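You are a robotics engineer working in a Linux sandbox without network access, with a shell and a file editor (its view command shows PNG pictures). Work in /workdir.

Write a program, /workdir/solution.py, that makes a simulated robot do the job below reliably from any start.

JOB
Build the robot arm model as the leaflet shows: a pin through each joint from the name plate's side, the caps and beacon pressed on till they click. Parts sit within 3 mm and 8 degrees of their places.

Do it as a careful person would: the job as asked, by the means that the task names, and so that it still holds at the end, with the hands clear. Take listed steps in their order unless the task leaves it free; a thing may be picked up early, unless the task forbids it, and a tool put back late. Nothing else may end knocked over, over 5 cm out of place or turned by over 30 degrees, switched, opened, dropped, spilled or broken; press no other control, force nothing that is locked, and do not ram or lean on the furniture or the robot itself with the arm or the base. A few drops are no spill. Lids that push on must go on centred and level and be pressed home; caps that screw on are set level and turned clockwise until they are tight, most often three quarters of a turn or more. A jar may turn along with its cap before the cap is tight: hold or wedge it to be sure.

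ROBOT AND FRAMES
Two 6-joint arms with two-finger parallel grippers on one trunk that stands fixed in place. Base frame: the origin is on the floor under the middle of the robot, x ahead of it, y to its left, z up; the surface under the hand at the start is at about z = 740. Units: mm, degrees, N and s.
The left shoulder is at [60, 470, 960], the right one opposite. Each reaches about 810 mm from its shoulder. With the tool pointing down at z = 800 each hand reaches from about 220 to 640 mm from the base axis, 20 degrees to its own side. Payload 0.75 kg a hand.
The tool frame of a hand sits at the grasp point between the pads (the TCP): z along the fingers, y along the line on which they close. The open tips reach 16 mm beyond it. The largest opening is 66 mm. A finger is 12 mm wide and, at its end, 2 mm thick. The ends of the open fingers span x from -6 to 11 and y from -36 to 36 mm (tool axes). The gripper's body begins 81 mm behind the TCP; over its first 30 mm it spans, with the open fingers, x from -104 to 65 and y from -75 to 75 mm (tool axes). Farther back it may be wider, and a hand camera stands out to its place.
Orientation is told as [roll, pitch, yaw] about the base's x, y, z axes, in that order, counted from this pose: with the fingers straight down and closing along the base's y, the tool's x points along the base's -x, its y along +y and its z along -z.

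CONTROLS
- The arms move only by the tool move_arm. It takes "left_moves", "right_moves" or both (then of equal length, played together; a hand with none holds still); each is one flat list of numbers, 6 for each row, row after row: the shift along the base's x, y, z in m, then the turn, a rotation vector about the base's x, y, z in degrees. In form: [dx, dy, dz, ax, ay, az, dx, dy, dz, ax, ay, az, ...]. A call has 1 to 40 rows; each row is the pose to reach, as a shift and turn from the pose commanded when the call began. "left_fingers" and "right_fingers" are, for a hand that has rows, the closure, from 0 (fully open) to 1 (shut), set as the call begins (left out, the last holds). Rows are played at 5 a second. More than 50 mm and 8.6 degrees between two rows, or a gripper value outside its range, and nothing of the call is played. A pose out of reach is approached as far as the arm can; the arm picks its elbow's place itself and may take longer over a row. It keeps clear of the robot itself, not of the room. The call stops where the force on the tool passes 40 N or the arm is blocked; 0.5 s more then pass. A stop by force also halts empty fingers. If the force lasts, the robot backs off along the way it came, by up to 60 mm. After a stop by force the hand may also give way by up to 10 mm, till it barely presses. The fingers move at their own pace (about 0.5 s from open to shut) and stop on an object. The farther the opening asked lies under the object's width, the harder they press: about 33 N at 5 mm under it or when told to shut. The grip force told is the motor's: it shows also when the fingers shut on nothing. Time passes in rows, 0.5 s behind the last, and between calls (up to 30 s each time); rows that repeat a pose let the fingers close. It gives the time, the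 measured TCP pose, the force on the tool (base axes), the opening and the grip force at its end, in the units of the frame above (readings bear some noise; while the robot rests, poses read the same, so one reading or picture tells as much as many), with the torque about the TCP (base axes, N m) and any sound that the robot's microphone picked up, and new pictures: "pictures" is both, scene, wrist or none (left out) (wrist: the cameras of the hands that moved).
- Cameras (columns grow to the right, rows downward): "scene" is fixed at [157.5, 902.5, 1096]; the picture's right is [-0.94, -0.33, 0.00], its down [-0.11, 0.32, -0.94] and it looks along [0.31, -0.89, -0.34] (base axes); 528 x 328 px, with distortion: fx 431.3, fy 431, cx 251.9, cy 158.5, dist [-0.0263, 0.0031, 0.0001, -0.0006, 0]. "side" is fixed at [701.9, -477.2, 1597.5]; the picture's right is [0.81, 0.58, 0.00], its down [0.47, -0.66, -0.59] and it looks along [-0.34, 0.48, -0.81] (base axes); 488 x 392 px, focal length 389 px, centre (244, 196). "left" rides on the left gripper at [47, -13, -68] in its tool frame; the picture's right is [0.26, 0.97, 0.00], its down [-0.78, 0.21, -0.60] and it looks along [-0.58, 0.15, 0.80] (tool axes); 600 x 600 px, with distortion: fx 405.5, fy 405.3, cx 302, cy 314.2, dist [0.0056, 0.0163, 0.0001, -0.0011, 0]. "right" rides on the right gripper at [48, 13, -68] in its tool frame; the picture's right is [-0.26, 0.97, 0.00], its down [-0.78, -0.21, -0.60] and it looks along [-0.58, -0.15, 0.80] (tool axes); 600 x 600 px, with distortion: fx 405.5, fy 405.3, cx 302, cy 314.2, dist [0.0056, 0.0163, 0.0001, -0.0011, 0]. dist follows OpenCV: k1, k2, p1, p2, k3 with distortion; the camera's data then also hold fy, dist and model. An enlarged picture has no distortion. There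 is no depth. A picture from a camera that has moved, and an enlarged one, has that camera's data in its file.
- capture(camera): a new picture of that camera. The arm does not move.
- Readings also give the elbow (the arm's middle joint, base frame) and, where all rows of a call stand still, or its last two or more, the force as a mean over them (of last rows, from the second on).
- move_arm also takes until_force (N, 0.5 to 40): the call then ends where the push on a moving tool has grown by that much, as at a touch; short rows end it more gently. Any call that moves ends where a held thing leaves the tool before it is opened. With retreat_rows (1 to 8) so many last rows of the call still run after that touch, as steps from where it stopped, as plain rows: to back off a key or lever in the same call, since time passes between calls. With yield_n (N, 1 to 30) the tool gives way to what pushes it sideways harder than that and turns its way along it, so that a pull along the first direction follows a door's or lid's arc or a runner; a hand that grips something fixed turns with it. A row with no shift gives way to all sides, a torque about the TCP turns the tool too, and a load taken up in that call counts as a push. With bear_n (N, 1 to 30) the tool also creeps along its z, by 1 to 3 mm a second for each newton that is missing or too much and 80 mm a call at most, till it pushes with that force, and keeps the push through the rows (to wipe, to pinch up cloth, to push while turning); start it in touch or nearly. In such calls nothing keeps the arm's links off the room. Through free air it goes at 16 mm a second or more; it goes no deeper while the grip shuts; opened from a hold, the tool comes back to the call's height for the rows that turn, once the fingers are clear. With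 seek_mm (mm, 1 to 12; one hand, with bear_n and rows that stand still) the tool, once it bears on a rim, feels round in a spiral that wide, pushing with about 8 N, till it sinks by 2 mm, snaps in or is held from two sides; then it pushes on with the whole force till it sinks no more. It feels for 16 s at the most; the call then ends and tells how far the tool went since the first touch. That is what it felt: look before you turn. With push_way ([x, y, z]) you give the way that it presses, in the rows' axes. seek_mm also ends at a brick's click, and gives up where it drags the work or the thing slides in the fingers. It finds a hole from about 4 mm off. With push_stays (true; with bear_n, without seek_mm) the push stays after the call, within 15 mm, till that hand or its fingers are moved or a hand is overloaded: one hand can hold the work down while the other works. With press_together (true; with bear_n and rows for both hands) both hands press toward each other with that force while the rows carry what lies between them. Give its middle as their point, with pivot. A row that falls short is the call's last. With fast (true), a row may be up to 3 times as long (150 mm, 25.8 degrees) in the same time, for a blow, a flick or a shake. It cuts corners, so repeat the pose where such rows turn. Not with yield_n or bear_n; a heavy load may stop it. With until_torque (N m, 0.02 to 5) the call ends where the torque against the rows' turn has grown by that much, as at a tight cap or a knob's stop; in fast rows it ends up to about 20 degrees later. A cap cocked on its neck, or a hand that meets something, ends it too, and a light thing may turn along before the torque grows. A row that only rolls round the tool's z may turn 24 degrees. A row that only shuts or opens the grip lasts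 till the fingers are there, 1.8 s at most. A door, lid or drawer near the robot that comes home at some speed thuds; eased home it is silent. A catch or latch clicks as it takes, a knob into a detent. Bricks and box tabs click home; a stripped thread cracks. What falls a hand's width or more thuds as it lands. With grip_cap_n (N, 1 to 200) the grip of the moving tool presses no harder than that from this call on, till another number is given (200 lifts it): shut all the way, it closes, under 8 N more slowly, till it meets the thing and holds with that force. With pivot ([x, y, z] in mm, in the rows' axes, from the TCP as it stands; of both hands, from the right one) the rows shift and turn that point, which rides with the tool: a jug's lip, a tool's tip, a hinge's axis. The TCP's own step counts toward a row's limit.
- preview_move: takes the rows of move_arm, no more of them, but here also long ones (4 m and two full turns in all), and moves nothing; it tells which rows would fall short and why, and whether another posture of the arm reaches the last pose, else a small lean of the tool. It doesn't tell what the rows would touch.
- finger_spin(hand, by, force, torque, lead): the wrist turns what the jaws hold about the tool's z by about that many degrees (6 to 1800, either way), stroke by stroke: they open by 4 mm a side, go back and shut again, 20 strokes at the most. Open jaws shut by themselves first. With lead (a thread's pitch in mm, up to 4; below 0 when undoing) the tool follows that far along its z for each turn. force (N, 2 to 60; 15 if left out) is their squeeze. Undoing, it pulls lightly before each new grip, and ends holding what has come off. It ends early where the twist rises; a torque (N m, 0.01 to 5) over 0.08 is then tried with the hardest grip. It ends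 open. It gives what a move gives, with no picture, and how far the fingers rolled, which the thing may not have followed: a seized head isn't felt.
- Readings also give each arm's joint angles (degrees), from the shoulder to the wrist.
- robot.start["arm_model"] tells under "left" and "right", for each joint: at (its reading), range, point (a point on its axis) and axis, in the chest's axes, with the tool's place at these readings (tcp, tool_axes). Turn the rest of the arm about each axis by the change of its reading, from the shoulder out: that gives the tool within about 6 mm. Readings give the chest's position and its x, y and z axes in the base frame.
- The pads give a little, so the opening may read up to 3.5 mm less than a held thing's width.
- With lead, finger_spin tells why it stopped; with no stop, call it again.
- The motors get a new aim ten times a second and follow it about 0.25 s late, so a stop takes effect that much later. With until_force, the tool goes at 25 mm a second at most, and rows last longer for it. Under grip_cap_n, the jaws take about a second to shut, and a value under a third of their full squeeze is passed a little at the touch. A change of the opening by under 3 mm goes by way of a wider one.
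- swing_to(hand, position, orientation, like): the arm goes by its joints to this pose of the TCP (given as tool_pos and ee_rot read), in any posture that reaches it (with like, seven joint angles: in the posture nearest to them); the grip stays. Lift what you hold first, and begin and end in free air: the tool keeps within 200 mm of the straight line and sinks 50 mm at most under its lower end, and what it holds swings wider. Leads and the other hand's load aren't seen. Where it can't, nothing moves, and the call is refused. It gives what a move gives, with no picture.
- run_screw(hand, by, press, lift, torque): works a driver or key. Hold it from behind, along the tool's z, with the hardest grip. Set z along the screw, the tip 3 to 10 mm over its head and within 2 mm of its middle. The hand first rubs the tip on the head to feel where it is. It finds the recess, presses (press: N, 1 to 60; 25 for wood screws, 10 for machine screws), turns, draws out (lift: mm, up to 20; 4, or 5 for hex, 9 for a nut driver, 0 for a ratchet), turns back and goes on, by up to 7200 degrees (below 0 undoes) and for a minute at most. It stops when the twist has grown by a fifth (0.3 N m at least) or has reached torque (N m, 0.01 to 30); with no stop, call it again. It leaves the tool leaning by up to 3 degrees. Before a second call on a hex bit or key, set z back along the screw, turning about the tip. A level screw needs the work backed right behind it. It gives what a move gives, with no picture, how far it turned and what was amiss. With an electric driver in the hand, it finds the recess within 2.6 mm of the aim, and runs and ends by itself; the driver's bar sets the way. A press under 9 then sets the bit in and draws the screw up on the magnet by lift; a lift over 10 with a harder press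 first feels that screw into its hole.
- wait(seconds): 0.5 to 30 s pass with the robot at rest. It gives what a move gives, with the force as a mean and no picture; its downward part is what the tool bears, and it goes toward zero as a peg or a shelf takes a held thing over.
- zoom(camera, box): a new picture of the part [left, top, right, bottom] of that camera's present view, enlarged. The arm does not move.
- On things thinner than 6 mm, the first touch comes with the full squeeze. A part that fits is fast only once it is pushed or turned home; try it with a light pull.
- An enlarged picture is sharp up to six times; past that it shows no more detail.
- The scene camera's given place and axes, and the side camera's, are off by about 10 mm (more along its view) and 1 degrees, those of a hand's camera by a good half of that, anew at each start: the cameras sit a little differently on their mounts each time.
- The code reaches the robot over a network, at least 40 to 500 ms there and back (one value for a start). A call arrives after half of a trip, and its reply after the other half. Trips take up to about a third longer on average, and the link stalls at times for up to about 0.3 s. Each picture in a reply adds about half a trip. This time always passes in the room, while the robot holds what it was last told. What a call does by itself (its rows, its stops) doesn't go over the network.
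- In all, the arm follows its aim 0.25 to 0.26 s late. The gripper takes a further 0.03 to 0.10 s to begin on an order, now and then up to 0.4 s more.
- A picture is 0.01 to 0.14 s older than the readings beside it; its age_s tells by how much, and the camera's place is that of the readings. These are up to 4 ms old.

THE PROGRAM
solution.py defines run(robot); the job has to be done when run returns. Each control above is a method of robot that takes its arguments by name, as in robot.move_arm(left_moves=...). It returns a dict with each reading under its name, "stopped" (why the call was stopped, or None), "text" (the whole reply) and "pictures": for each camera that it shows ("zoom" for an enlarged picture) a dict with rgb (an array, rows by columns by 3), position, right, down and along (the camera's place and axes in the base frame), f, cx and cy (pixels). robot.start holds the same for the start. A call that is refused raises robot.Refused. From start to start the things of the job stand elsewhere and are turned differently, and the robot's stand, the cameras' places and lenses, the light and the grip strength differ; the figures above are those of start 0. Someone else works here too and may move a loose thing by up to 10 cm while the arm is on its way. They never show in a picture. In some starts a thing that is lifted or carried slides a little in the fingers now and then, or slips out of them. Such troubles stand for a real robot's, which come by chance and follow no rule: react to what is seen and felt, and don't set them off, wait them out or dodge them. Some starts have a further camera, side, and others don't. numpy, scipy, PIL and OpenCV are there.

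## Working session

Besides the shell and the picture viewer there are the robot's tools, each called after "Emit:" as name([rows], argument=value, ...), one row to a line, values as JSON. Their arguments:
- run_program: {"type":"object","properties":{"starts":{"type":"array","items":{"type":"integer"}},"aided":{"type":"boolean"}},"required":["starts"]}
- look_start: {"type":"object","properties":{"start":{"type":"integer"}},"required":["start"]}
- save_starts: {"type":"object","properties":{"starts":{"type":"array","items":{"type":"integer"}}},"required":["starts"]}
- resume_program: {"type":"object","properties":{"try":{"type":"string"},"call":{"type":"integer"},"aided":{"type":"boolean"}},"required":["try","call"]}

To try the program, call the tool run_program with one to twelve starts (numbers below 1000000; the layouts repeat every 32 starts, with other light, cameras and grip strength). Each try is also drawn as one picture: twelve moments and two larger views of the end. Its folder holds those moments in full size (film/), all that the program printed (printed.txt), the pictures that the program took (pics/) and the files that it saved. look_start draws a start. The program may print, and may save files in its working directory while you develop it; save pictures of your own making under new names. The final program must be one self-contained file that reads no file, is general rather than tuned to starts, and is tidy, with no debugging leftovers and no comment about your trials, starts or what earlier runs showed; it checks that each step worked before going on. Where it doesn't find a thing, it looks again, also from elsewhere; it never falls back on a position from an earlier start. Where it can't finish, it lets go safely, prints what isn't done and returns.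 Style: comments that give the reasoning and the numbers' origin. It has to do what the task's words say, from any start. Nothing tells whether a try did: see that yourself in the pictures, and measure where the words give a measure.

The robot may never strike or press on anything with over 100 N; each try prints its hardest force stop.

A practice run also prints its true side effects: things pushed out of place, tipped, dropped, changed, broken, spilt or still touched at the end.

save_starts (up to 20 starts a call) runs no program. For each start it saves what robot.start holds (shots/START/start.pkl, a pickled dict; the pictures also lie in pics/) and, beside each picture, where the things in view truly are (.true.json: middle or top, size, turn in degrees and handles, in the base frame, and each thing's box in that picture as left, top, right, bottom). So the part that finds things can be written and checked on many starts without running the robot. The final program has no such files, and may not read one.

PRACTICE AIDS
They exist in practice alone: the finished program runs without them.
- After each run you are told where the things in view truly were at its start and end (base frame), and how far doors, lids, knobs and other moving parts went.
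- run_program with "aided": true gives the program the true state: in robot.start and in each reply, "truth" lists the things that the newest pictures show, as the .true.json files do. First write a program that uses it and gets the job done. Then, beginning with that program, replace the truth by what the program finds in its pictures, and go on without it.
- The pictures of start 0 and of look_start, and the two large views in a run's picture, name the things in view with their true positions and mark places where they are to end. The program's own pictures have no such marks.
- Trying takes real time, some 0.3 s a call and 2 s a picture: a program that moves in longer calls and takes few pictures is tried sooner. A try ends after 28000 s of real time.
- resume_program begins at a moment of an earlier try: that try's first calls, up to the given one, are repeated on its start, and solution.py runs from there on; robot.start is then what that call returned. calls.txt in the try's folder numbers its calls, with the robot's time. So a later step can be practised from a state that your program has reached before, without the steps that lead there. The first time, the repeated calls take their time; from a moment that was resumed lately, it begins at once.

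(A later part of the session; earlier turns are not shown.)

Emit:
run_program(starts=[1], aided=true)

```text
start 1: the program ran to its end; ended at 548 s after 249 calls; force stops 0; side effects: none; picture: runs/029_start1/film.png
truly, at the start (base frame, mm): model base middle [331.0, -27.0, 760.0], turned 57.0 degrees; pale green base ring middle [267.0, 161.0, 745.0], turned 71.0 degrees; green shoulder middle [493.0, -9.0, 769.0], turned 179.0 degrees; model motor middle [539.0, -343.0, 754.0], turned 82.0 degrees; cream upper arm middle [421.0, 286.0, 753.0], turned -109.0 degrees; green forearm middle [614.0, 206.0, 761.0], turned -86.0 degrees; steel counterweight middle [621.0, 57.0, 747.0], turned 124.0 degrees; cream gripper head middle [426.0, 438.0, 753.0], turned 127.0 degrees; orange finger middle [465.0, 144.0, 774.0], turned -91.0 degrees; orange finger middle [518.0, 143.0, 774.0], turned -91.0 degrees; black joint pin middle [384.0, -211.0, 757.0], turned -88.0 degrees; black joint pin middle [386.0, -259.0, 757.0], turned -88.0 degrees; black joint pin middle [388.0, -307.0, 757.0], turned -88.0 degrees; yellow cube middle [544.0, -118.0, 751.0], turned 131.0 degrees; green name plate middle [415.0, -360.0, 761.0], turned 2.0 degrees; blue pin cap middle [441.0, -208.0, 757.0], turned -88.0 degrees
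truly, at the end (base frame, mm): model base middle [371.0, -23.0, 760.0], turned -100.0 degrees; pale green base ring middle [384.0, 11.0, 759.0], turned 62.0 degrees; green shoulder middle [387.0, 24.0, 793.0], turned -100.0 degrees; model motor middle [392.0, 50.0, 795.0], turned -153.0 degrees; cream upper arm middle [421.0, 286.0, 753.0], turned -109.0 degrees; green forearm middle [614.0, 206.0, 761.0], turned -86.0 degrees; steel counterweight middle [621.0, 57.0, 747.0], turned 124.0 degrees; cream gripper head middle [426.0, 438.0, 753.0], turned 127.0 degrees; orange finger middle [465.0, 144.0, 774.0], turned -91.0 degrees; orange finger middle [518.0, 143.0, 774.0], turned -91.0 degrees; black joint pin middle [384.0, -211.0, 757.0], turned -88.0 degrees; black joint pin middle [386.0, -259.0, 757.0], turned -88.0 degrees; black joint pin middle [388.0, -307.0, 757.0], turned -88.0 degrees; yellow cube middle [365.0, -97.0, 765.0], turned 170.0 degrees; green name plate middle [415.0, -360.0, 761.0], turned 2.0 degrees; blue pin cap middle [441.0, -208.0, 757.0], turned -88.0 degrees
                          ^^^^^^^^^^^^^^^^^^^^^^^^^^^^^^
RuntimeError: dev stop
```

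```bash
cd /workdir && dev/lg 029 | grep -v " look "
```

```text
40 72s found finger tray 61 (array([467., 235., 770.]), array([0., 0., 1.]))
40 72s found pin tray 81 (array([ 409., -283., 747.]), array([-0., -0., 1.]))
40 72s found shoulder 73 (array([490., -8., 769.]), array([-0., 0., 1.]))
40 72s found forearm 79 (array([609., 208., 762.]), array([ 0.2, -0. , 1. ]))
40 72s found upper arm 83 (array([416., 289., 753.]), array([0.1, 1. , 0. ]))
40 72s found gripper head 65 (array([420., 440., 752.]), array([-0.3, -0. , 0.9]))
40 72s found ring 83 (array([262., 161., 748.]), array([0., 0., 1.]))
40 72s found cube 67 (array([ 542., -117., 752.]), array([ 0., -0., 1.]))
40 72s found beacon 78 (array([ 515., -412., 753.]), array([ 0.1, -0.1, 1. ]))
40 72s found motor 74 (array([ 541., -345., 745.]), array([-0.1, 0. , 1. ]))
40 72s found counterweight 57 (array([619., 59., 746.]), array([-0., -0., 1.]))
40 72s CHECKPOINT ring cpu 14
40 72s base way [367.9 -19.7] -100.5 []
47 104s grip base [ 0.9 0.4 -0.4 0.1 -0. 0.1] 19.7
49 107s drag 4 [ 2.2 -0.8 0. -0. -0.1 1.5] [ 5.5 -11. -4.2] 20.2
51 111s drag 7 [ 2.5 0. -0. -0. -0.2 0.7] [ 4.8 -8.5 -4.9] 20.2
53 115s drag 11 [ 0.7 -0.3 0. -0. -0.2 0.9] [ 4.1 -8.2 -3.9] 20.2
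55 119s drag 15 [ 0.4 0.6 0. 0. -0.2 1. ] [ 4.1 -9. -2.5] 20.2
57 124s drag 19 [-0.9 1.6 0. 0.1 -0.1 0.5] [ 5.4 -8.7 -2.3] 20.2
59 127s drag 20 [-0.4 1.4 -0. 0. -0.1 1. ] [-3.9 6.1 2.3] 20.2
61 130s drag 40 [-0. 0. 0. 0. -0.1 0.5] [-7.5 10.1 2.1] 20.2
63 134s drag 60 [ 0.3 -0.3 -0. -0. 0.1 0.6] [-7. 9.3 0.6] 20.2
66 140s locate base
71 153s CHECKPOINT ring cpu 19
71 153s plan ring [1.2] [('left', 58, 3, 5)]
78 172s grip ring [ 0.1 -1.1 -0.1 0.4 0.3 -0.1] 56.0
83 185s at [ 1.1 0.6 45.4] [ 0.1 -0.7 -0. ] [-4.4 5.2 0.3]
86 189s at [-0.6 0.2 29.4] [0.1 0.1 0. ] [-0.3 1.9 2. ]
89 194s at [ 0.9 -0.8 20.2] [ 0. -0.1 0. ] [-0.3 0.8 1.8]
92 198s at [-0.3 0.3 6.7] [-0.1 -0.1 -0. ] [-1.1 -0.3 2.4]
95 202s at [-0.4 -0.1 1.3] [ 0.2 0.2 -0. ] [ 0.8 -0.6 2.9]
100 211s sits ring [ 0. -0.7 -0.1 0. 0.1 -0. ]
100 211s CHECKPOINT cube cpu 24
100 211s plan cube [1.0] [('right', 22, 6, 5)]
110 238s grip cube [ 1.8 -1.8 1.9 0. 0.3 0. ] 20.7
113 245s at [ 0.1 -0.4 15. ] [ 0.1 1.3 -0.5] [ 4.4 6.5 -1.6]
115 248s at [ 0.4 1. 11. ] [ 0.1 0.1 -0.3] [-4.9 -5.8 1.3]
117 251s at [ 0.8 -0.2 1.3] [ 0.1 -1.8 0.1] [-0.4 -0.1 2.8]
121 259s sits cube [ 0.8 -0.2 0.4 0.3 -0.4 -0.2]
121 259s CHECKPOINT shoulder cpu 26
121 259s plan shoulder [0.4] [('right', 26.8, 20, 20)]
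127 274s grip shoulder [-1.6 0.5 0.1 -0.6 -0.5 -0. ] 26.0
133 294s at [ 0.2 1. 32.8] [ 0.1 -0.5 -0.2] [-1.9 -3.1 -0.5]
136 297s at [ 0.3 0.7 21.8] [ 0. -0.5 -0.1] [1.1 1.5 2.3]
139 302s at [0.3 0.6 9.4] [-0. 0. -0.] [-1.4 -0.6 2.6]
142 306s at [0.1 0. 0.2] [-0. -0. 0.] [0.9 0.7 1.3]
147 315s sits shoulder [ 0. -0.1 0.4 -0.1 -0.1 -0.1]
147 315s CHECKPOINT motor cpu 30
147 315s plan motor [] []
147 315s aside beacon right 0.0
154 340s grip beacon [-0.7 1.4 0.2 -0.3 -0.1 0.3] 18.5
163 359s CHECKPOINT motor cpu 33
163 359s plan motor [] []
163 359s aside beacon right 0.0
170 374s grip beacon [ 0.6 -0.4 -0.5 0. 0.1 -0.1] 18.5
179 393s CHECKPOINT motor cpu 35
179 393s plan motor [] []
179 393s aside beacon right 0.0
185 406s grip beacon [-0.7 -0.8 -0.6 -0. 0.1 -0.1] 18.5
194 425s CHECKPOINT motor cpu 38
194 425s plan motor [] []
194 425s aside beacon right 0.0
200 440s grip beacon [-0.1 -0.7 -0.8 0.1 -0.1 -0.4] 18.4
209 459s CHECKPOINT motor cpu 41
209 459s plan motor [] []
209 459s aside beacon right 0.0
215 473s grip beacon [ 0.1 -0.1 -0.3 0.1 -0.1 -0. ] 18.6
224 492s CHECKPOINT motor cpu 43
224 492s plan motor [0.4] [('right', 24, 13, 15)]
230 507s grip motor [-2.7 1.2 0.6 -0.2 -0.2 0.2] 22.6
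235 524s at [-5. -1.1 31.6] [-0.1 7.2 0. ] [-3.5 -4.8 0.2]
238 528s at [-0.1 0. 17.5] [-0.1 -0.6 -0. ] [ -7.6 -11.6 0. ]
241 533s at [0.6 0.1 2.7] [-0.1 -2. -0. ] [3.8 6.3 1.6]
244 537s at [0.5 0. 0.6] [-0.4 -0.7 0. ] [-5. -7.4 0.2]
249 546s sits motor [ 0.4 -0.5 -4.1 -0.4 2.2 0. ]
249 546s TROUBLE the motor does not sit right
249 546s CHECKPOINT upper arm shaken cpu 47
249 546s Traceback (most recent call last):
 File "solution.py", line 2163, in run
 File "solution.py", line 2172, in script
 File "solution.py", line 2059, in build
 File "solution.py", line 2140, in step
RuntimeError: dev stop
249 546s CHECKPOINT end cpu 47
```

```bash
cd /workdir; ls; wc -l src/*.py dev/*.py; cat src/a_geom.py src/b_parts.py
```

```text
dev
pics
runs
shots
solution.py
src
start0
   236 src/a_geom.py
   223 src/b_parts.py
   228 src/c_arm.py
   428 src/d_see.py
   471 src/e_plan.py
   513 src/f_job.py
    93 dev/basic.py
     7 dev/build.py
    15 dev/c1.py
    21 dev/crop.py
    12 dev/f1.py
     5 dev/f2.py
    48 dev/f3.py
     4 dev/f4.py
    21 dev/f5.py
    24 dev/f6.py
    16 dev/f7.py
    87 dev/fit0.py
    20 dev/fw.py
    22 dev/fw2.py
    16 dev/fw3.py
    15 dev/fx.py
     5 dev/fy.py
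     4 dev/fz.py
    22 dev/g1.py
    15 dev/g2.py
     7 dev/g3.py
    16 dev/g4.py
     7 dev/g5.py
    47 dev/h.py
    42 dev/lay.py
    16 dev/mont.py
     7 dev/p1.py
    29 dev/p10.py
    18 dev/p11.py
    17 dev/p12.py
    14 dev/p2.py
    14 dev/p3.py
     6 dev/p4.py
    26 dev/p5.py
    27 dev/p6.py
    20 dev/p7.py
    12 dev/p8.py
    15 dev/p9.py
     5 dev/q.py
     9 dev/rep.py
     4 dev/s1.py
    16 dev/s2.py
    96 dev/shapes_fit.py
     8 dev/sv.py
     3 dev/t1.py
    18 dev/t2.py
    30 dev/t3.py
    11 dev/t4.py
     3 dev/t5.py
    19 dev/t6.py
     8 dev/t7.py
    12 dev/t8.py
    22 dev/tune.py
    10 dev/v1.py
    32 dev/v2.py
    29 dev/v3.py
    13 dev/v4.py
    70 dev/wrap.py
    15 dev/x1.py
  3344 total
import collections
import contextlib
import functools
import itertools
import math

import cv2
import numpy as np
from scipy.spatial import ConvexHull, cKDTree
from scipy.spatial.distance import cdist
from scipy.spatial.transform import Rotation

# ----------------------------------------------------------------------------
# Poses: 4 x 4 matrices in mm; angles are in degrees unless said otherwise.
# ----------------------------------------------------------------------------

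X, Y, Z = np.eye(3)


def norm(v):
    return np.linalg.norm(v, axis=-1)


def unit(v):
    v = np.asarray(v, float)
    return v / np.maximum(norm(v), 1e-12)[..., None]


def rot(axis, degrees):
    return cv2.Rodrigues(unit(axis) * math.radians(degrees))[0]


def rotvec(R):
    return Rotation.from_matrix(R[:3, :3]).as_rotvec(degrees=True)


def pose(R=None, p=(0, 0, 0)):
    T = np.eye(4)
    if R is not None:
        T[:3, :3] = R
    T[:3, 3] = p
    return T


def shift(x=0.0, y=0.0, z=0.0):
    return pose(p=(x, y, z))


def moved(T, by):
    return pose(T[:3, :3], T[:3, 3] + by)


def inv(T):
    return pose(T[:3, :3].T, -T[:3, :3].T @ T[:3, 3])


def apply(T, points):
    return np.asarray(points, float) @ T[:3, :3].T + T[:3, 3]


def turned_about(T, R, point):
    return pose(R @ T[:3, :3], R @ (T[:3, 3] - point) + point)


def angle(a, b):
    return math.degrees(math.acos(np.clip(unit(a) @ unit(b), -1, 1)))


def turn_onto(a, b):
    """The smallest rotation that takes direction a to direction b."""
    axis = np.cross(unit(a), unit(b))
    if norm(axis) < 1e-9:
        axis = np.cross(a, X if abs(unit(a)[0]) < 0.9 else Y)
    return rot(axis, angle(a, b))


def between(A, B, share):
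    turn = rotvec(B[:3, :3] @ A[:3, :3].T)
    return pose(rot(turn, norm(turn) * share) @ A[:3, :3], A[:3, 3] + (B[:3, 3] - A[:3, 3]) * share)


def gap(A, B):
    """How far two poses are apart: (mm, degrees)."""
    return norm(A[:3, 3] - B[:3, 3]), norm(rotvec(A[:3, :3] @ B[:3, :3].T))


def heading(v):
    return math.degrees(math.atan2(v[1], v[0]))


def level(T, height=0.0):
    return pose(rot(Z, heading(T[:, 0])), (*T[:2, 3], height))


def stepped(T, step):
    """T after a step in its own axes: a shift step[:3] and a turn step[3:]."""
    return T @ pose(rot(step[3:], norm(step[3:])), step[:3])


def own_step(A, B):
    """The step in A's own axes that takes it to B."""
    D = inv(A) @ B
    return np.r_[D[:3, 3], rotvec(D)]


def lever(T):
    """The matrix that restates a small step in T's own axes in the frame that T is given in."""
    R, L = T[:3, :3], np.zeros((6, 6))
    L[:3, :3], L[3:, 3:], L[:3, 3:] = R, R, np.radians(np.cross(T[:3, 3], R.T).T)
    return L


# ----------------------------------------------------------------------------
# Shapes: unions of convex solids.  They serve for fitting to pictures (edges),
# for telling what hides what (rays) and for keeping clear (distances).
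# ----------------------------------------------------------------------------

def box(xs, ys, zs):
    """Corners of a box; a single number h stands for the span from -h to h."""
    spans = [(-s, s) if np.isscalar(s) else s for s in (xs, ys, zs)]
    return np.array(list(itertools.product(*spans)), float)


def arc(radius, start=0.0, end=350.0, centre=(0, 0), step=10.0):
    a = np.radians(np.linspace(start, end, round(abs(end - start) / step) + 1))
    return np.c_[np.cos(a), np.sin(a)] * radius + centre


def rounded(xs, ys, radius):
    (x0, x1), (y0, y1), r = xs, ys, radius
    corners = [(x1 - r, y1 - r), (x0 + r, y1 - r), (x0 + r, y0 + r), (x1 - r, y0 + r)]
    return np.vstack([arc(r, 90 * k, 90 * k + 90, c, 15) for k, c in enumerate(corners)])


def slab(outline_xy, z0, z1):
    return np.array([(x, y, z) for x, y in outline_xy for z in (z0, z1)], float)


def plate(outline_xz, y0, y1):
    return np.array([(x, y, z) for x, z in outline_xz for y in (y0, y1)], float)


def lathed(profile, centre=(0, 0)):
    """A convex body turned about z from (radius, z) pairs."""
    return np.array([(x, y, z) for r, z in profile for x, y in arc(r, centre=centre)], float)


def domed(radius, z0, z1, rounding):
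    return lathed([(radius, z0), *arc(rounding, 0, 90, (radius - rounding, z1 - rounding), 22.5)])


def fence(centre, inner, wall, zs):
    """Four walls round a rectangular hollow with the given half sizes."""
    (a, b), at = inner, np.r_[centre, 0]
    return [at + box(a + wall, (s * b, s * (b + wall)), zs) for s in (-1, 1)] + \
           [at + box((s * a, s * (a + wall)), b, zs) for s in (-1, 1)]


class Shape:
    """A union of convex solids, with the rims of its bores as (centre, outward axis, radius)."""

    def __init__(self, solids, bores=(), spacing=1.5):
        self.solids = [np.asarray(s, float) for s in solids]
        self.corners = np.vstack(self.solids)
        self.low, self.high = self.corners.min(0), self.corners.max(0)
        self.middle = (self.low + self.high) / 2
        self.radius = norm(self.corners - self.middle).max()
        self.planes, self.balls, samples = [], [], []
        for points in self.solids:
            hull = ConvexHull(points)
            faces = hull.equations
            self.planes.append(faces[np.unique(np.round(faces, 4) + 0.0, axis=0, return_index=True)[1]])
            centre = (points.min(0) + points.max(0)) / 2
            self.balls.append((centre, norm(points - centre).max()))
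            for i, k in np.argwhere(hull.neighbors > np.arange(len(faces))[:, None]):
                n1, n2 = faces[i, :3], faces[hull.neighbors[i, k], :3]
                if n1 @ n2 < 0.99995:
                    a, b = points[np.delete(hull.simplices[i], k)]
                    count = max(1, round(norm(b - a) / spacing))
                    along = (np.arange(count)[:, None] + 0.5) / count
                    samples.append(np.c_[a + (b - a) * along, np.tile(np.r_[unit(b - a), n1, n2], (count, 1))])
        p, d, n1, n2 = np.split(np.vstack(samples), 4, axis=1)
        # Where solids meet, a face may be covered: its edge is then an inner corner, or no edge at all.
        cos = (n1 * n2).sum(1)[:, None]
        in1, in2 = unit(n1 * cos - n2), unit(n2 * cos - n1)
        covered1 = self.distance(p + 0.05 * in1 + 0.01 * n1) < 0
        covered2 = self.distance(p + 0.05 * in2 + 0.01 * n2) < 0
        free = np.where(covered1[:, None], n2, n1)
        corner = self.distance(p - 0.1 * np.where(covered1[:, None], in2, in1) + 0.05 * free) < 0
        keep = ~(covered1 | covered2) | ((covered1 ^ covered2) & corner)
        n1, n2 = np.where(covered1[:, None], -n1, n1), np.where(covered2[:, None], -n2, n2)
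        samples = [np.c_[p, d, n1, n2, covered1 | covered2][keep]]
        for centre, axis, radius in bores:
            axis = np.asarray(axis, float)
            u = turn_onto(Z, axis)[:, :2].T
            spoke = arc(1, 0, 345, step=15) @ u
            samples.append(np.c_[centre + radius * spoke, np.cross(axis, spoke), np.tile(np.r_[axis, axis, 1], (24, 1))])
        self.edge, self.edge_way, self.face1, self.face2, hollow = np.split(np.vstack(samples), [3, 6, 9, 12], axis=1)
        self.hollow = hollow[:, 0] > 0
        self.sharp = self.hollow | ((self.face1 * self.face2).sum(1) < math.cos(math.radians(29)))

    def distance(self, points, within=np.inf):
        """Signed distance of points (a lower bound outside); solids farther than `within` are skipped."""
        out = np.full(len(points), float(min(within, 1e6)))
        for planes, (centre, radius) in zip(self.planes, self.balls):
            near = np.flatnonzero(((points - centre) ** 2).sum(1) < (radius + within) ** 2)
            if len(near):
                out[near] = np.minimum(out[near], (points[near] @ planes[:, :3].T + planes[:, 3]).max(1))
        return out

    def hides(self, eye, points, grown=-0.03):
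        """Which of the straight lines from the eye to the points pass through the shape."""
        rays = points - eye
        length2 = (rays ** 2).sum(1)
        hidden = np.zeros(len(points), bool)
        for planes, (centre, radius) in zip(self.planes, self.balls):
            share = np.clip(rays @ (centre - eye) / length2, 0, 1)
            near = np.flatnonzero(~hidden & (norm(eye + rays * share[:, None] - centre) < radius + 2 * max(grown, 0)))
            if len(near):
                start = planes[:, :3] @ eye + planes[:, 3] - grown
                rate = rays[near] @ planes[:, :3].T
                rate[np.abs(rate) < 1e-9] = 1e-9
                cross = -start / rate
                enter, leave = np.where(rate < 0, cross, 0).max(1), np.where(rate > 0, cross, 1).min(1)
                hidden[near] = np.maximum(enter, 0) < np.minimum(leave, 1)
        return hidden

    def visible_edges(self, eye):
        """Indices of the edge samples seen from the eye, and which of them are outlines."""
        look = unit(eye - self.edge)
        a, b = (self.face1 * look).sum(1), (self.face2 * look).sum(1)
        outline = ((a > 0) != (b > 0)) & ~self.hollow
        # A face seen nearly edge-on has its two edges too close together to tell apart.
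        index = np.flatnonzero(outline | (self.sharp & (np.minimum(a, b) > 0.06)))
        index = index[~self.hides(eye, self.edge[index])]
        return index, outline[index]
from a_geom import *


# ----------------------------------------------------------------------------
# The kit.  All sizes are measured by fitting these shapes to enlarged pictures.
# Every part goes to its seat along its own -z.  In the base's frame x runs from
# the post to the cube's pocket, and the name plate's side is -y.
# ----------------------------------------------------------------------------

TABLE = 740.0
CHEEK = 13.4   # half the width of a fork, outside
HOLE = 4.5     # radius of the pin holes


def peg(x, y, z0, z1):
    return lathed([(4, z0), (4, z1 - 1.2), (2.8, z1)], (x, y))


def tongue(x, z0, z1):
    """The 22 x 14 mm end that goes into a fork, chamfered at z1."""
    return np.vstack([box(11, 7, (z0, z1 - math.copysign(2.5, z1 - z0))), box(9, 5, (z1, z1))]) + (x, 0, 0)


def through(x, z, half):
    return [((x, s * half, z), (0, s, 0), HOLE) for s in (-1, 1)]


def fork(z, way):
    """Solids and bores of a fork with its hole at height z, open upward (way 1) or downward (-1)."""
    back = z - 23 * way
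    cheek = np.vstack([arc(17, 0, 180 * way, (0, z)), [(-17, back), (17, back)]])
    solids = [plate(cheek, 7.4 * s, CHEEK * s) for s in (-1, 1)] + [box(11.4, 7.4, (back, z - 18 * way))]
    solids += [box((11.4 * s, 17 * s), 7.4, (back, z + 2 * way)) for s in (-1, 1)]
    return solids, through(0, z, CHEEK)


def pocket(centre, inner, zs, lead, wall=2.9):
    """Like a fence, with a lead-in at the top."""
    (a, b), at, (z0, z1) = inner, np.r_[centre, 0], zs
    cut = ((0, z0), (0, z1 - lead), (lead, z1), (wall, z1), (wall, z0))
    return [at + [(x, s * (b + u), z) for x in (-a - wall, a + wall) for u, z in cut] for s in (-1, 1)] + \
           [at + [(s * (a + u), y, z) for y in (-b - lead, b + lead) for u, z in cut] for s in (-1, 1)]


def base_shape():
    return Shape([slab(rounded((-61.8, 132.2), (-58, 42), 14), 0, 14), lathed([(24, 14), (24, 22.5), (22.5, 24)]),
                  np.vstack([box(10, 10, (24, 38)), box(8, 8, (40, 40))]), peg(-42, -40, 14, 23)]
                 + pocket((109.4, 0), (11.5, 11.5), (14, 20), 1.5) + pocket((62.2, -46.1), (30.6, 3), (14, 22), 1.2), spacing=2.5)


def ring_shape():
    inner, outer = arc(24.6, 0, 360), arc(29, 0, 360)
    return Shape([slab(np.vstack([inner[i:i + 2], outer[i:i + 2]]), 0, 10) for i in range(36)], spacing=2.5)


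def shoulder_shape():
    solids, bores = fork(40, 1)
    return Shape(solids + [lathed([(27, 0), (27, 17)]), slab(rounded((-55, -15), (-13, 13), 4), 0, 17), peg(-41, 0, 17, 29)], bores)


def upper_arm_shape():
    end = np.vstack([tongue(10, -37.6, -64), plate([(-1, -34)], -7, 7)])
    beam = plate([(21, -37.6), (-1, -34), (-21, 37.6), (1, 34)], -7, 7)
    return Shape([end, end * (-1, 1, -1), beam], through(10, -46, 7) + through(-10, 46, 7))


def forearm_shape():
    solids, bores = fork(0, -1)
    solids += [box((-50, -17), 10, (6.2, 15)), peg(-37.1, 0, 15, 27), tongue(88.1, -8, 14),
               plate([(17, 0), (17, 22), (68.2, -8), (64, -28)], -7, 7),
               plate([(68.2, -8), (64, -28), (93.1, -28), (99.1, -22), (99.1, -8)], -7, 7)]
    return Shape(solids, bores + through(88.1, -4, 7))


def head_shape():
    solids, bores = fork(0, -1)
    solids += [box((17, 63), (7.4 * s, CHEEK * s), (3.2, 13.9)) for s in (-1, 1)]
    solids += [box(xs, 7.4, (3.2, 13.9)) for xs in ((17, 25.5), (34.5, 47.5), (56.5, 63))]
    return Shape(solids, bores)


def finger_tray_shape():
    across = pose(rot(Z, 90))
    solids = [slab(rounded((-93.7, 50.5), (-26, 211), 6), 0, 6)] + fence((-63.7, 175), (7.4, 11.4), 3.3, (6, 27))
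    solids += [apply(across, tongue(0, 6, top)) + (x, y, 0) for x, y, top in ((-63.7, 72.6, 48), (21, 145, 60))]
    return Shape(solids + fence((-26.5, 0), (8.6, 5.7), 1.8, (6, 28)) + fence((26.5, 0), (8.6, 5.7), 1.8, (6, 28)), spacing=4)


def pin_tray_shape():
    return Shape([slab(rounded((-35.5, 84.5), (-132, 84), 6), 0, 6)] + fence((24.5, -102), (30.6, 3), 3, (6, 14)), spacing=4)


def leaflet_shape():
    """An A3 sheet leaning back by 30 degrees, with its stand behind it and some millimetres to spare."""
    return Shape([plate([(-8, 0), (148, 270), (180, 0)], -224, 224)], spacing=20)


class Thing:
    """A thing on the table, and where it is taken to be."""

    def __init__(self, name, shape, colours, rests=(np.eye(3),), twins=(Z, 1), holds=(), steady=1):
        self.name, self.shape, self.colours = name, shape, colours
        self.rests, self.steady = rests, steady   # how it can lie, but for its heading; in the first so many it may be laid down
        axis, count = twins
        self.twins = np.array([pose(rot(axis, 360 * k / count)) for k in range(count)])   # turns that leave it the same
        self.round = count > 4
        self.holds = holds   # (point between the pads, line on which they close, width there, how much worse than the best)
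        self.parent, self.local = None, None   # the thing or hand that carries it (None: the table), and its pose there
        self.goes_on(None, None, 0)

    def goes_on(self, mate, seat, depth, tip=(0, 0, 0)):
        """Its seat in the mate's frame, how far short of the seat the two can first touch, and its own point that does."""
        self.mate, self.seat, self.depth, self.tip = mate, seat, depth, np.array(tip)
        return self

    @property
    def known(self):
        return self.local is not None

    @property
    def pose(self):
        return self.parent.pose @ self.local if self.parent else self.local

    @property
    def chain(self):
        """Itself and all that carries it."""
        return [self] + (self.parent.chain if self.parent else [])

    @property
    def middle(self):
        return apply(self.pose, self.shape.middle)

    @property
    def goal(self):
        return self.mate.pose @ self.seat

    @property
    def short(self):
        """How far it is from its seat, along its way there."""
        return (inv(self.goal) @ self.pose)[2, 3]

    def lying(self, R, spot):
        """Its pose when it lies on the table, turned by R, with its middle over a spot."""
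        x, y = np.asarray(spot)[:2] - (R @ self.shape.middle)[:2]
        return pose(R, (x, y, TABLE - (self.shape.corners @ R[2]).min()))

    def twin_near(self, where, like):
        """Of the poses that are the same as `where` for this thing, the one turned most like `like`."""
        if self.round:
            return pose(turn_onto(like[:3, 2], where[:3, 2]) @ like[:3, :3], where[:3, 3])
        return min(where @ self.twins, key=lambda T: gap(T, like)[1])


class Kit:
    """All things of the job, and the seats that the leaflet gives them."""

    def __init__(self):
        def drum(name, shape, colours, height, width, rests=(np.eye(3),), steady=1):
            return Thing(name, shape, colours, rests, (Z, 24), [((0, 0, height), Y, width, 0)], steady)

        flat, flipped, sides = np.eye(3), rot(X, 180), (rot(X, 90), rot(X, -90))
        self.base = Thing("base", base_shape(), ("slate",),
                          holds=[((0, 0, 32), X, 20, 0), ((0, 0, 32), Y, 20, 0)] + [((0, 0, 21), rot(Z, a) @ X, 48, 1) for a in (30, 60, 120, 150)])
        self.finger_tray = Thing("finger tray", finger_tray_shape(), ("grey",))
        self.pin_tray = Thing("pin tray", pin_tray_shape(), ("grey",))
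        self.leaflet = Thing("leaflet", leaflet_shape(), ("paper",))

        self.ring = drum("ring", ring_shape(), ("mint",), 7.5, 58).goes_on(self.base, shift(z=14), 26)
        self.cube = Thing("cube", Shape([box(10.9, 10.9, (0.1, 21.9))], spacing=1), ("yellow",), twins=(Z, 4),
                          holds=[((0, 0, 16.5), Y, 22, 0)]).goes_on(self.base, shift(109.4, 0, 14), 6)
        self.shoulder = Thing("shoulder", shoulder_shape(), ("green",),
                              holds=[((0, 0, 33), Y, 2 * CHEEK, 0), ((0, 0, 33), X, 34, 0)]
                              + [((0, 0, 11), rot(Z, a) @ Y, 54, 1.5) for a in (-40, -20, 20, 40)]).goes_on(self.base, shift(z=24), 16)
        self.motor = drum("motor", Shape([lathed([(12.15, 0), (12.15, 23.5)]), domed(12.05, 23.5, 29, 2.1)], spacing=1), ("black", "steel"), 17, 24)
        self.motor.goes_on(self.shoulder, shift(-41, 0, 17), 12)
        beam = rot(Y, -15.6)
        self.upper_arm = Thing("upper arm", upper_arm_shape(), ("cream",), sides, (Y, 2),
                               [(beam @ (0, y, z), beam @ X, 20.2, z / 40) for y in (-2, 2) for z in (0, 20)]
                               + [((-10, y, 49), X, 22, 1.5) for y in (-2, 2)], 2)
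        self.upper_arm.goes_on(self.shoulder, shift(-10, 0, 86), 35, (10, 0, -64))
        self.forearm = Thing("forearm", forearm_shape(), ("green",), (rot(Y, -10),) + sides,
                             holds=[((6, 0, 12), Y, 2 * CHEEK, 0), ((32, 0, 3), Y, 14, 0.5), ((38, 0, -1.4), rot(Y, 30.6) @ Z, 19, 1.5),
                                    ((88.1, 0, 3), X, 22, 4)], steady=3)
        self.forearm.goes_on(self.upper_arm, shift(-10, 0, 46), 35, (0, 0, -17))
        bore = [((0, 0, 14), Z, 4.6), ((0, 0, 0), -Z, 4.6)]
        self.weight = drum("counterweight", Shape([lathed([(10, 0), (10, 14)])], bore, 1), ("steel",), 10.5, 20)
        self.weight.goes_on(self.forearm, shift(-37.1, 0, 15), 12)
        self.head = Thing("gripper head", head_shape(), ("cream",), (rot(Y, 18),) + sides + (flipped, flipped @ rot(Y, -11)),
                          holds=[((5, 0, 11), Y, 2 * CHEEK, 0), ((41, 0, 8.5), Y, 2 * CHEEK, 1), ((41, 0, 8.5), Z, 10.7, 1.5),
                                 ((0, 0, 21), X, 34, 3)], steady=4)
        self.head.goes_on(self.forearm, shift(88.1, 0, -4), 35, (0, 0, -17))
        finger = Shape([box(5.9, 11.9, (0, 9.9)), np.vstack([box(4, 7, (0, -39)), box(2, 4, (-47, -47))])], spacing=1)
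        holds = [((x, 0, 7), Y, 24, abs(x)) for x in (-3, 0, 3)] + [((0, 0, 7), X, 12, 0), ((0, 0, -16), X, 8, 1), ((0, 0, -17), Y, 14, 1)]
        self.fingers = [Thing(name, finger, ("orange",), (rot(Y, 87),), (Z, 2), holds)
                        .goes_on(self.head, shift(x, 0, 13.9), 47, (0, 0, -47)) for name, x in (("inner finger", 30), ("outer finger", 52))]
        self.beacon = drum("beacon", Shape([lathed([(10, 0), (10, 9)]), domed(9.9, 9, 27, 7.6)], spacing=1), ("red", "black"), 14, 20)
        self.beacon.goes_on(self.base, shift(-42, -40, 14), 9)
        self.name_plate = Thing("name plate", Shape([box(30, 2.5, (0, 30))]), ("green",), sides[1:],
                                holds=[((0, 0, 23), Y, 5, 0), *(((0, y, 25), X, 60, abs(y)) for y in (-6.5, 0, 6.5))]).goes_on(self.base, shift(62.2, -46.1, 14), 8)

        pin = Shape([lathed([(11, 8), (11, 0)]), lathed([(4, 0), (4, -27), (3, -28)]),
                     lathed([(3, -28), (3, -33.5), (2, -35)])], spacing=1)
        cap = Shape([domed(11, 0, 11, 1.4)], [((0, 0, 0), -Z, 3.4)], 1)
        self.pins, self.caps = [], []
        for joint, outer, z in (("shoulder", self.shoulder, 40), ("elbow", self.forearm, 0), ("wrist", self.head, 0)):
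            self.pins.append(drum(joint + " pin", pin, ("black",), 7, 22, (rot(X, 77),)))
            self.pins[-1].goes_on(outer, pose(rot(X, 90), (0, -CHEEK, z)), 35, (0, 0, -35))
            self.caps.append(drum(joint + " cap", cap, ("blue",), 7, 22, (flat, sides[0], flipped), 2))
            self.caps[-1].holds.append(((0, 0, 9), Y, 22, 1))
            self.caps[-1].goes_on(outer, pose(rot(X, -90), (0, 28 - CHEEK, z - 0.3)), 7)   # a pin lies low in its hole

        joints = list(zip(self.pins, self.caps))
        self.parts = [self.ring, self.cube, self.shoulder, self.motor, self.upper_arm, *joints[0], self.forearm, *joints[1],
                      self.weight, self.head, *joints[2], *self.fingers, self.beacon, self.name_plate]   # in the leaflet's order
        self.cap_of, self.pin_of = dict(joints), dict(zip(self.caps, self.pins))
        self.things = [self.base, self.finger_tray, self.pin_tray, self.leaflet, *self.parts]
        # Where the trays keep their parts.
        self.cradles = {self.name_plate: (self.pin_tray, pose(rot(Z, 180), (24.5, -102, 6)))}
        for k in range(3):
            self.cradles[self.pins[k]] = (self.pin_tray, pose(rot(Y, -90), (-13.5, 48 * k - 48, 17)))
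            self.cradles[self.caps[k]] = (self.pin_tray, pose(rot(Y, 90), (51.3, 48 * k - 48, 17)))
        for k in range(2):
            self.cradles[self.fingers[k]] = (self.finger_tray, pose(rot(Z, 90), (53 * k - 26.5, 0, 53)))
```

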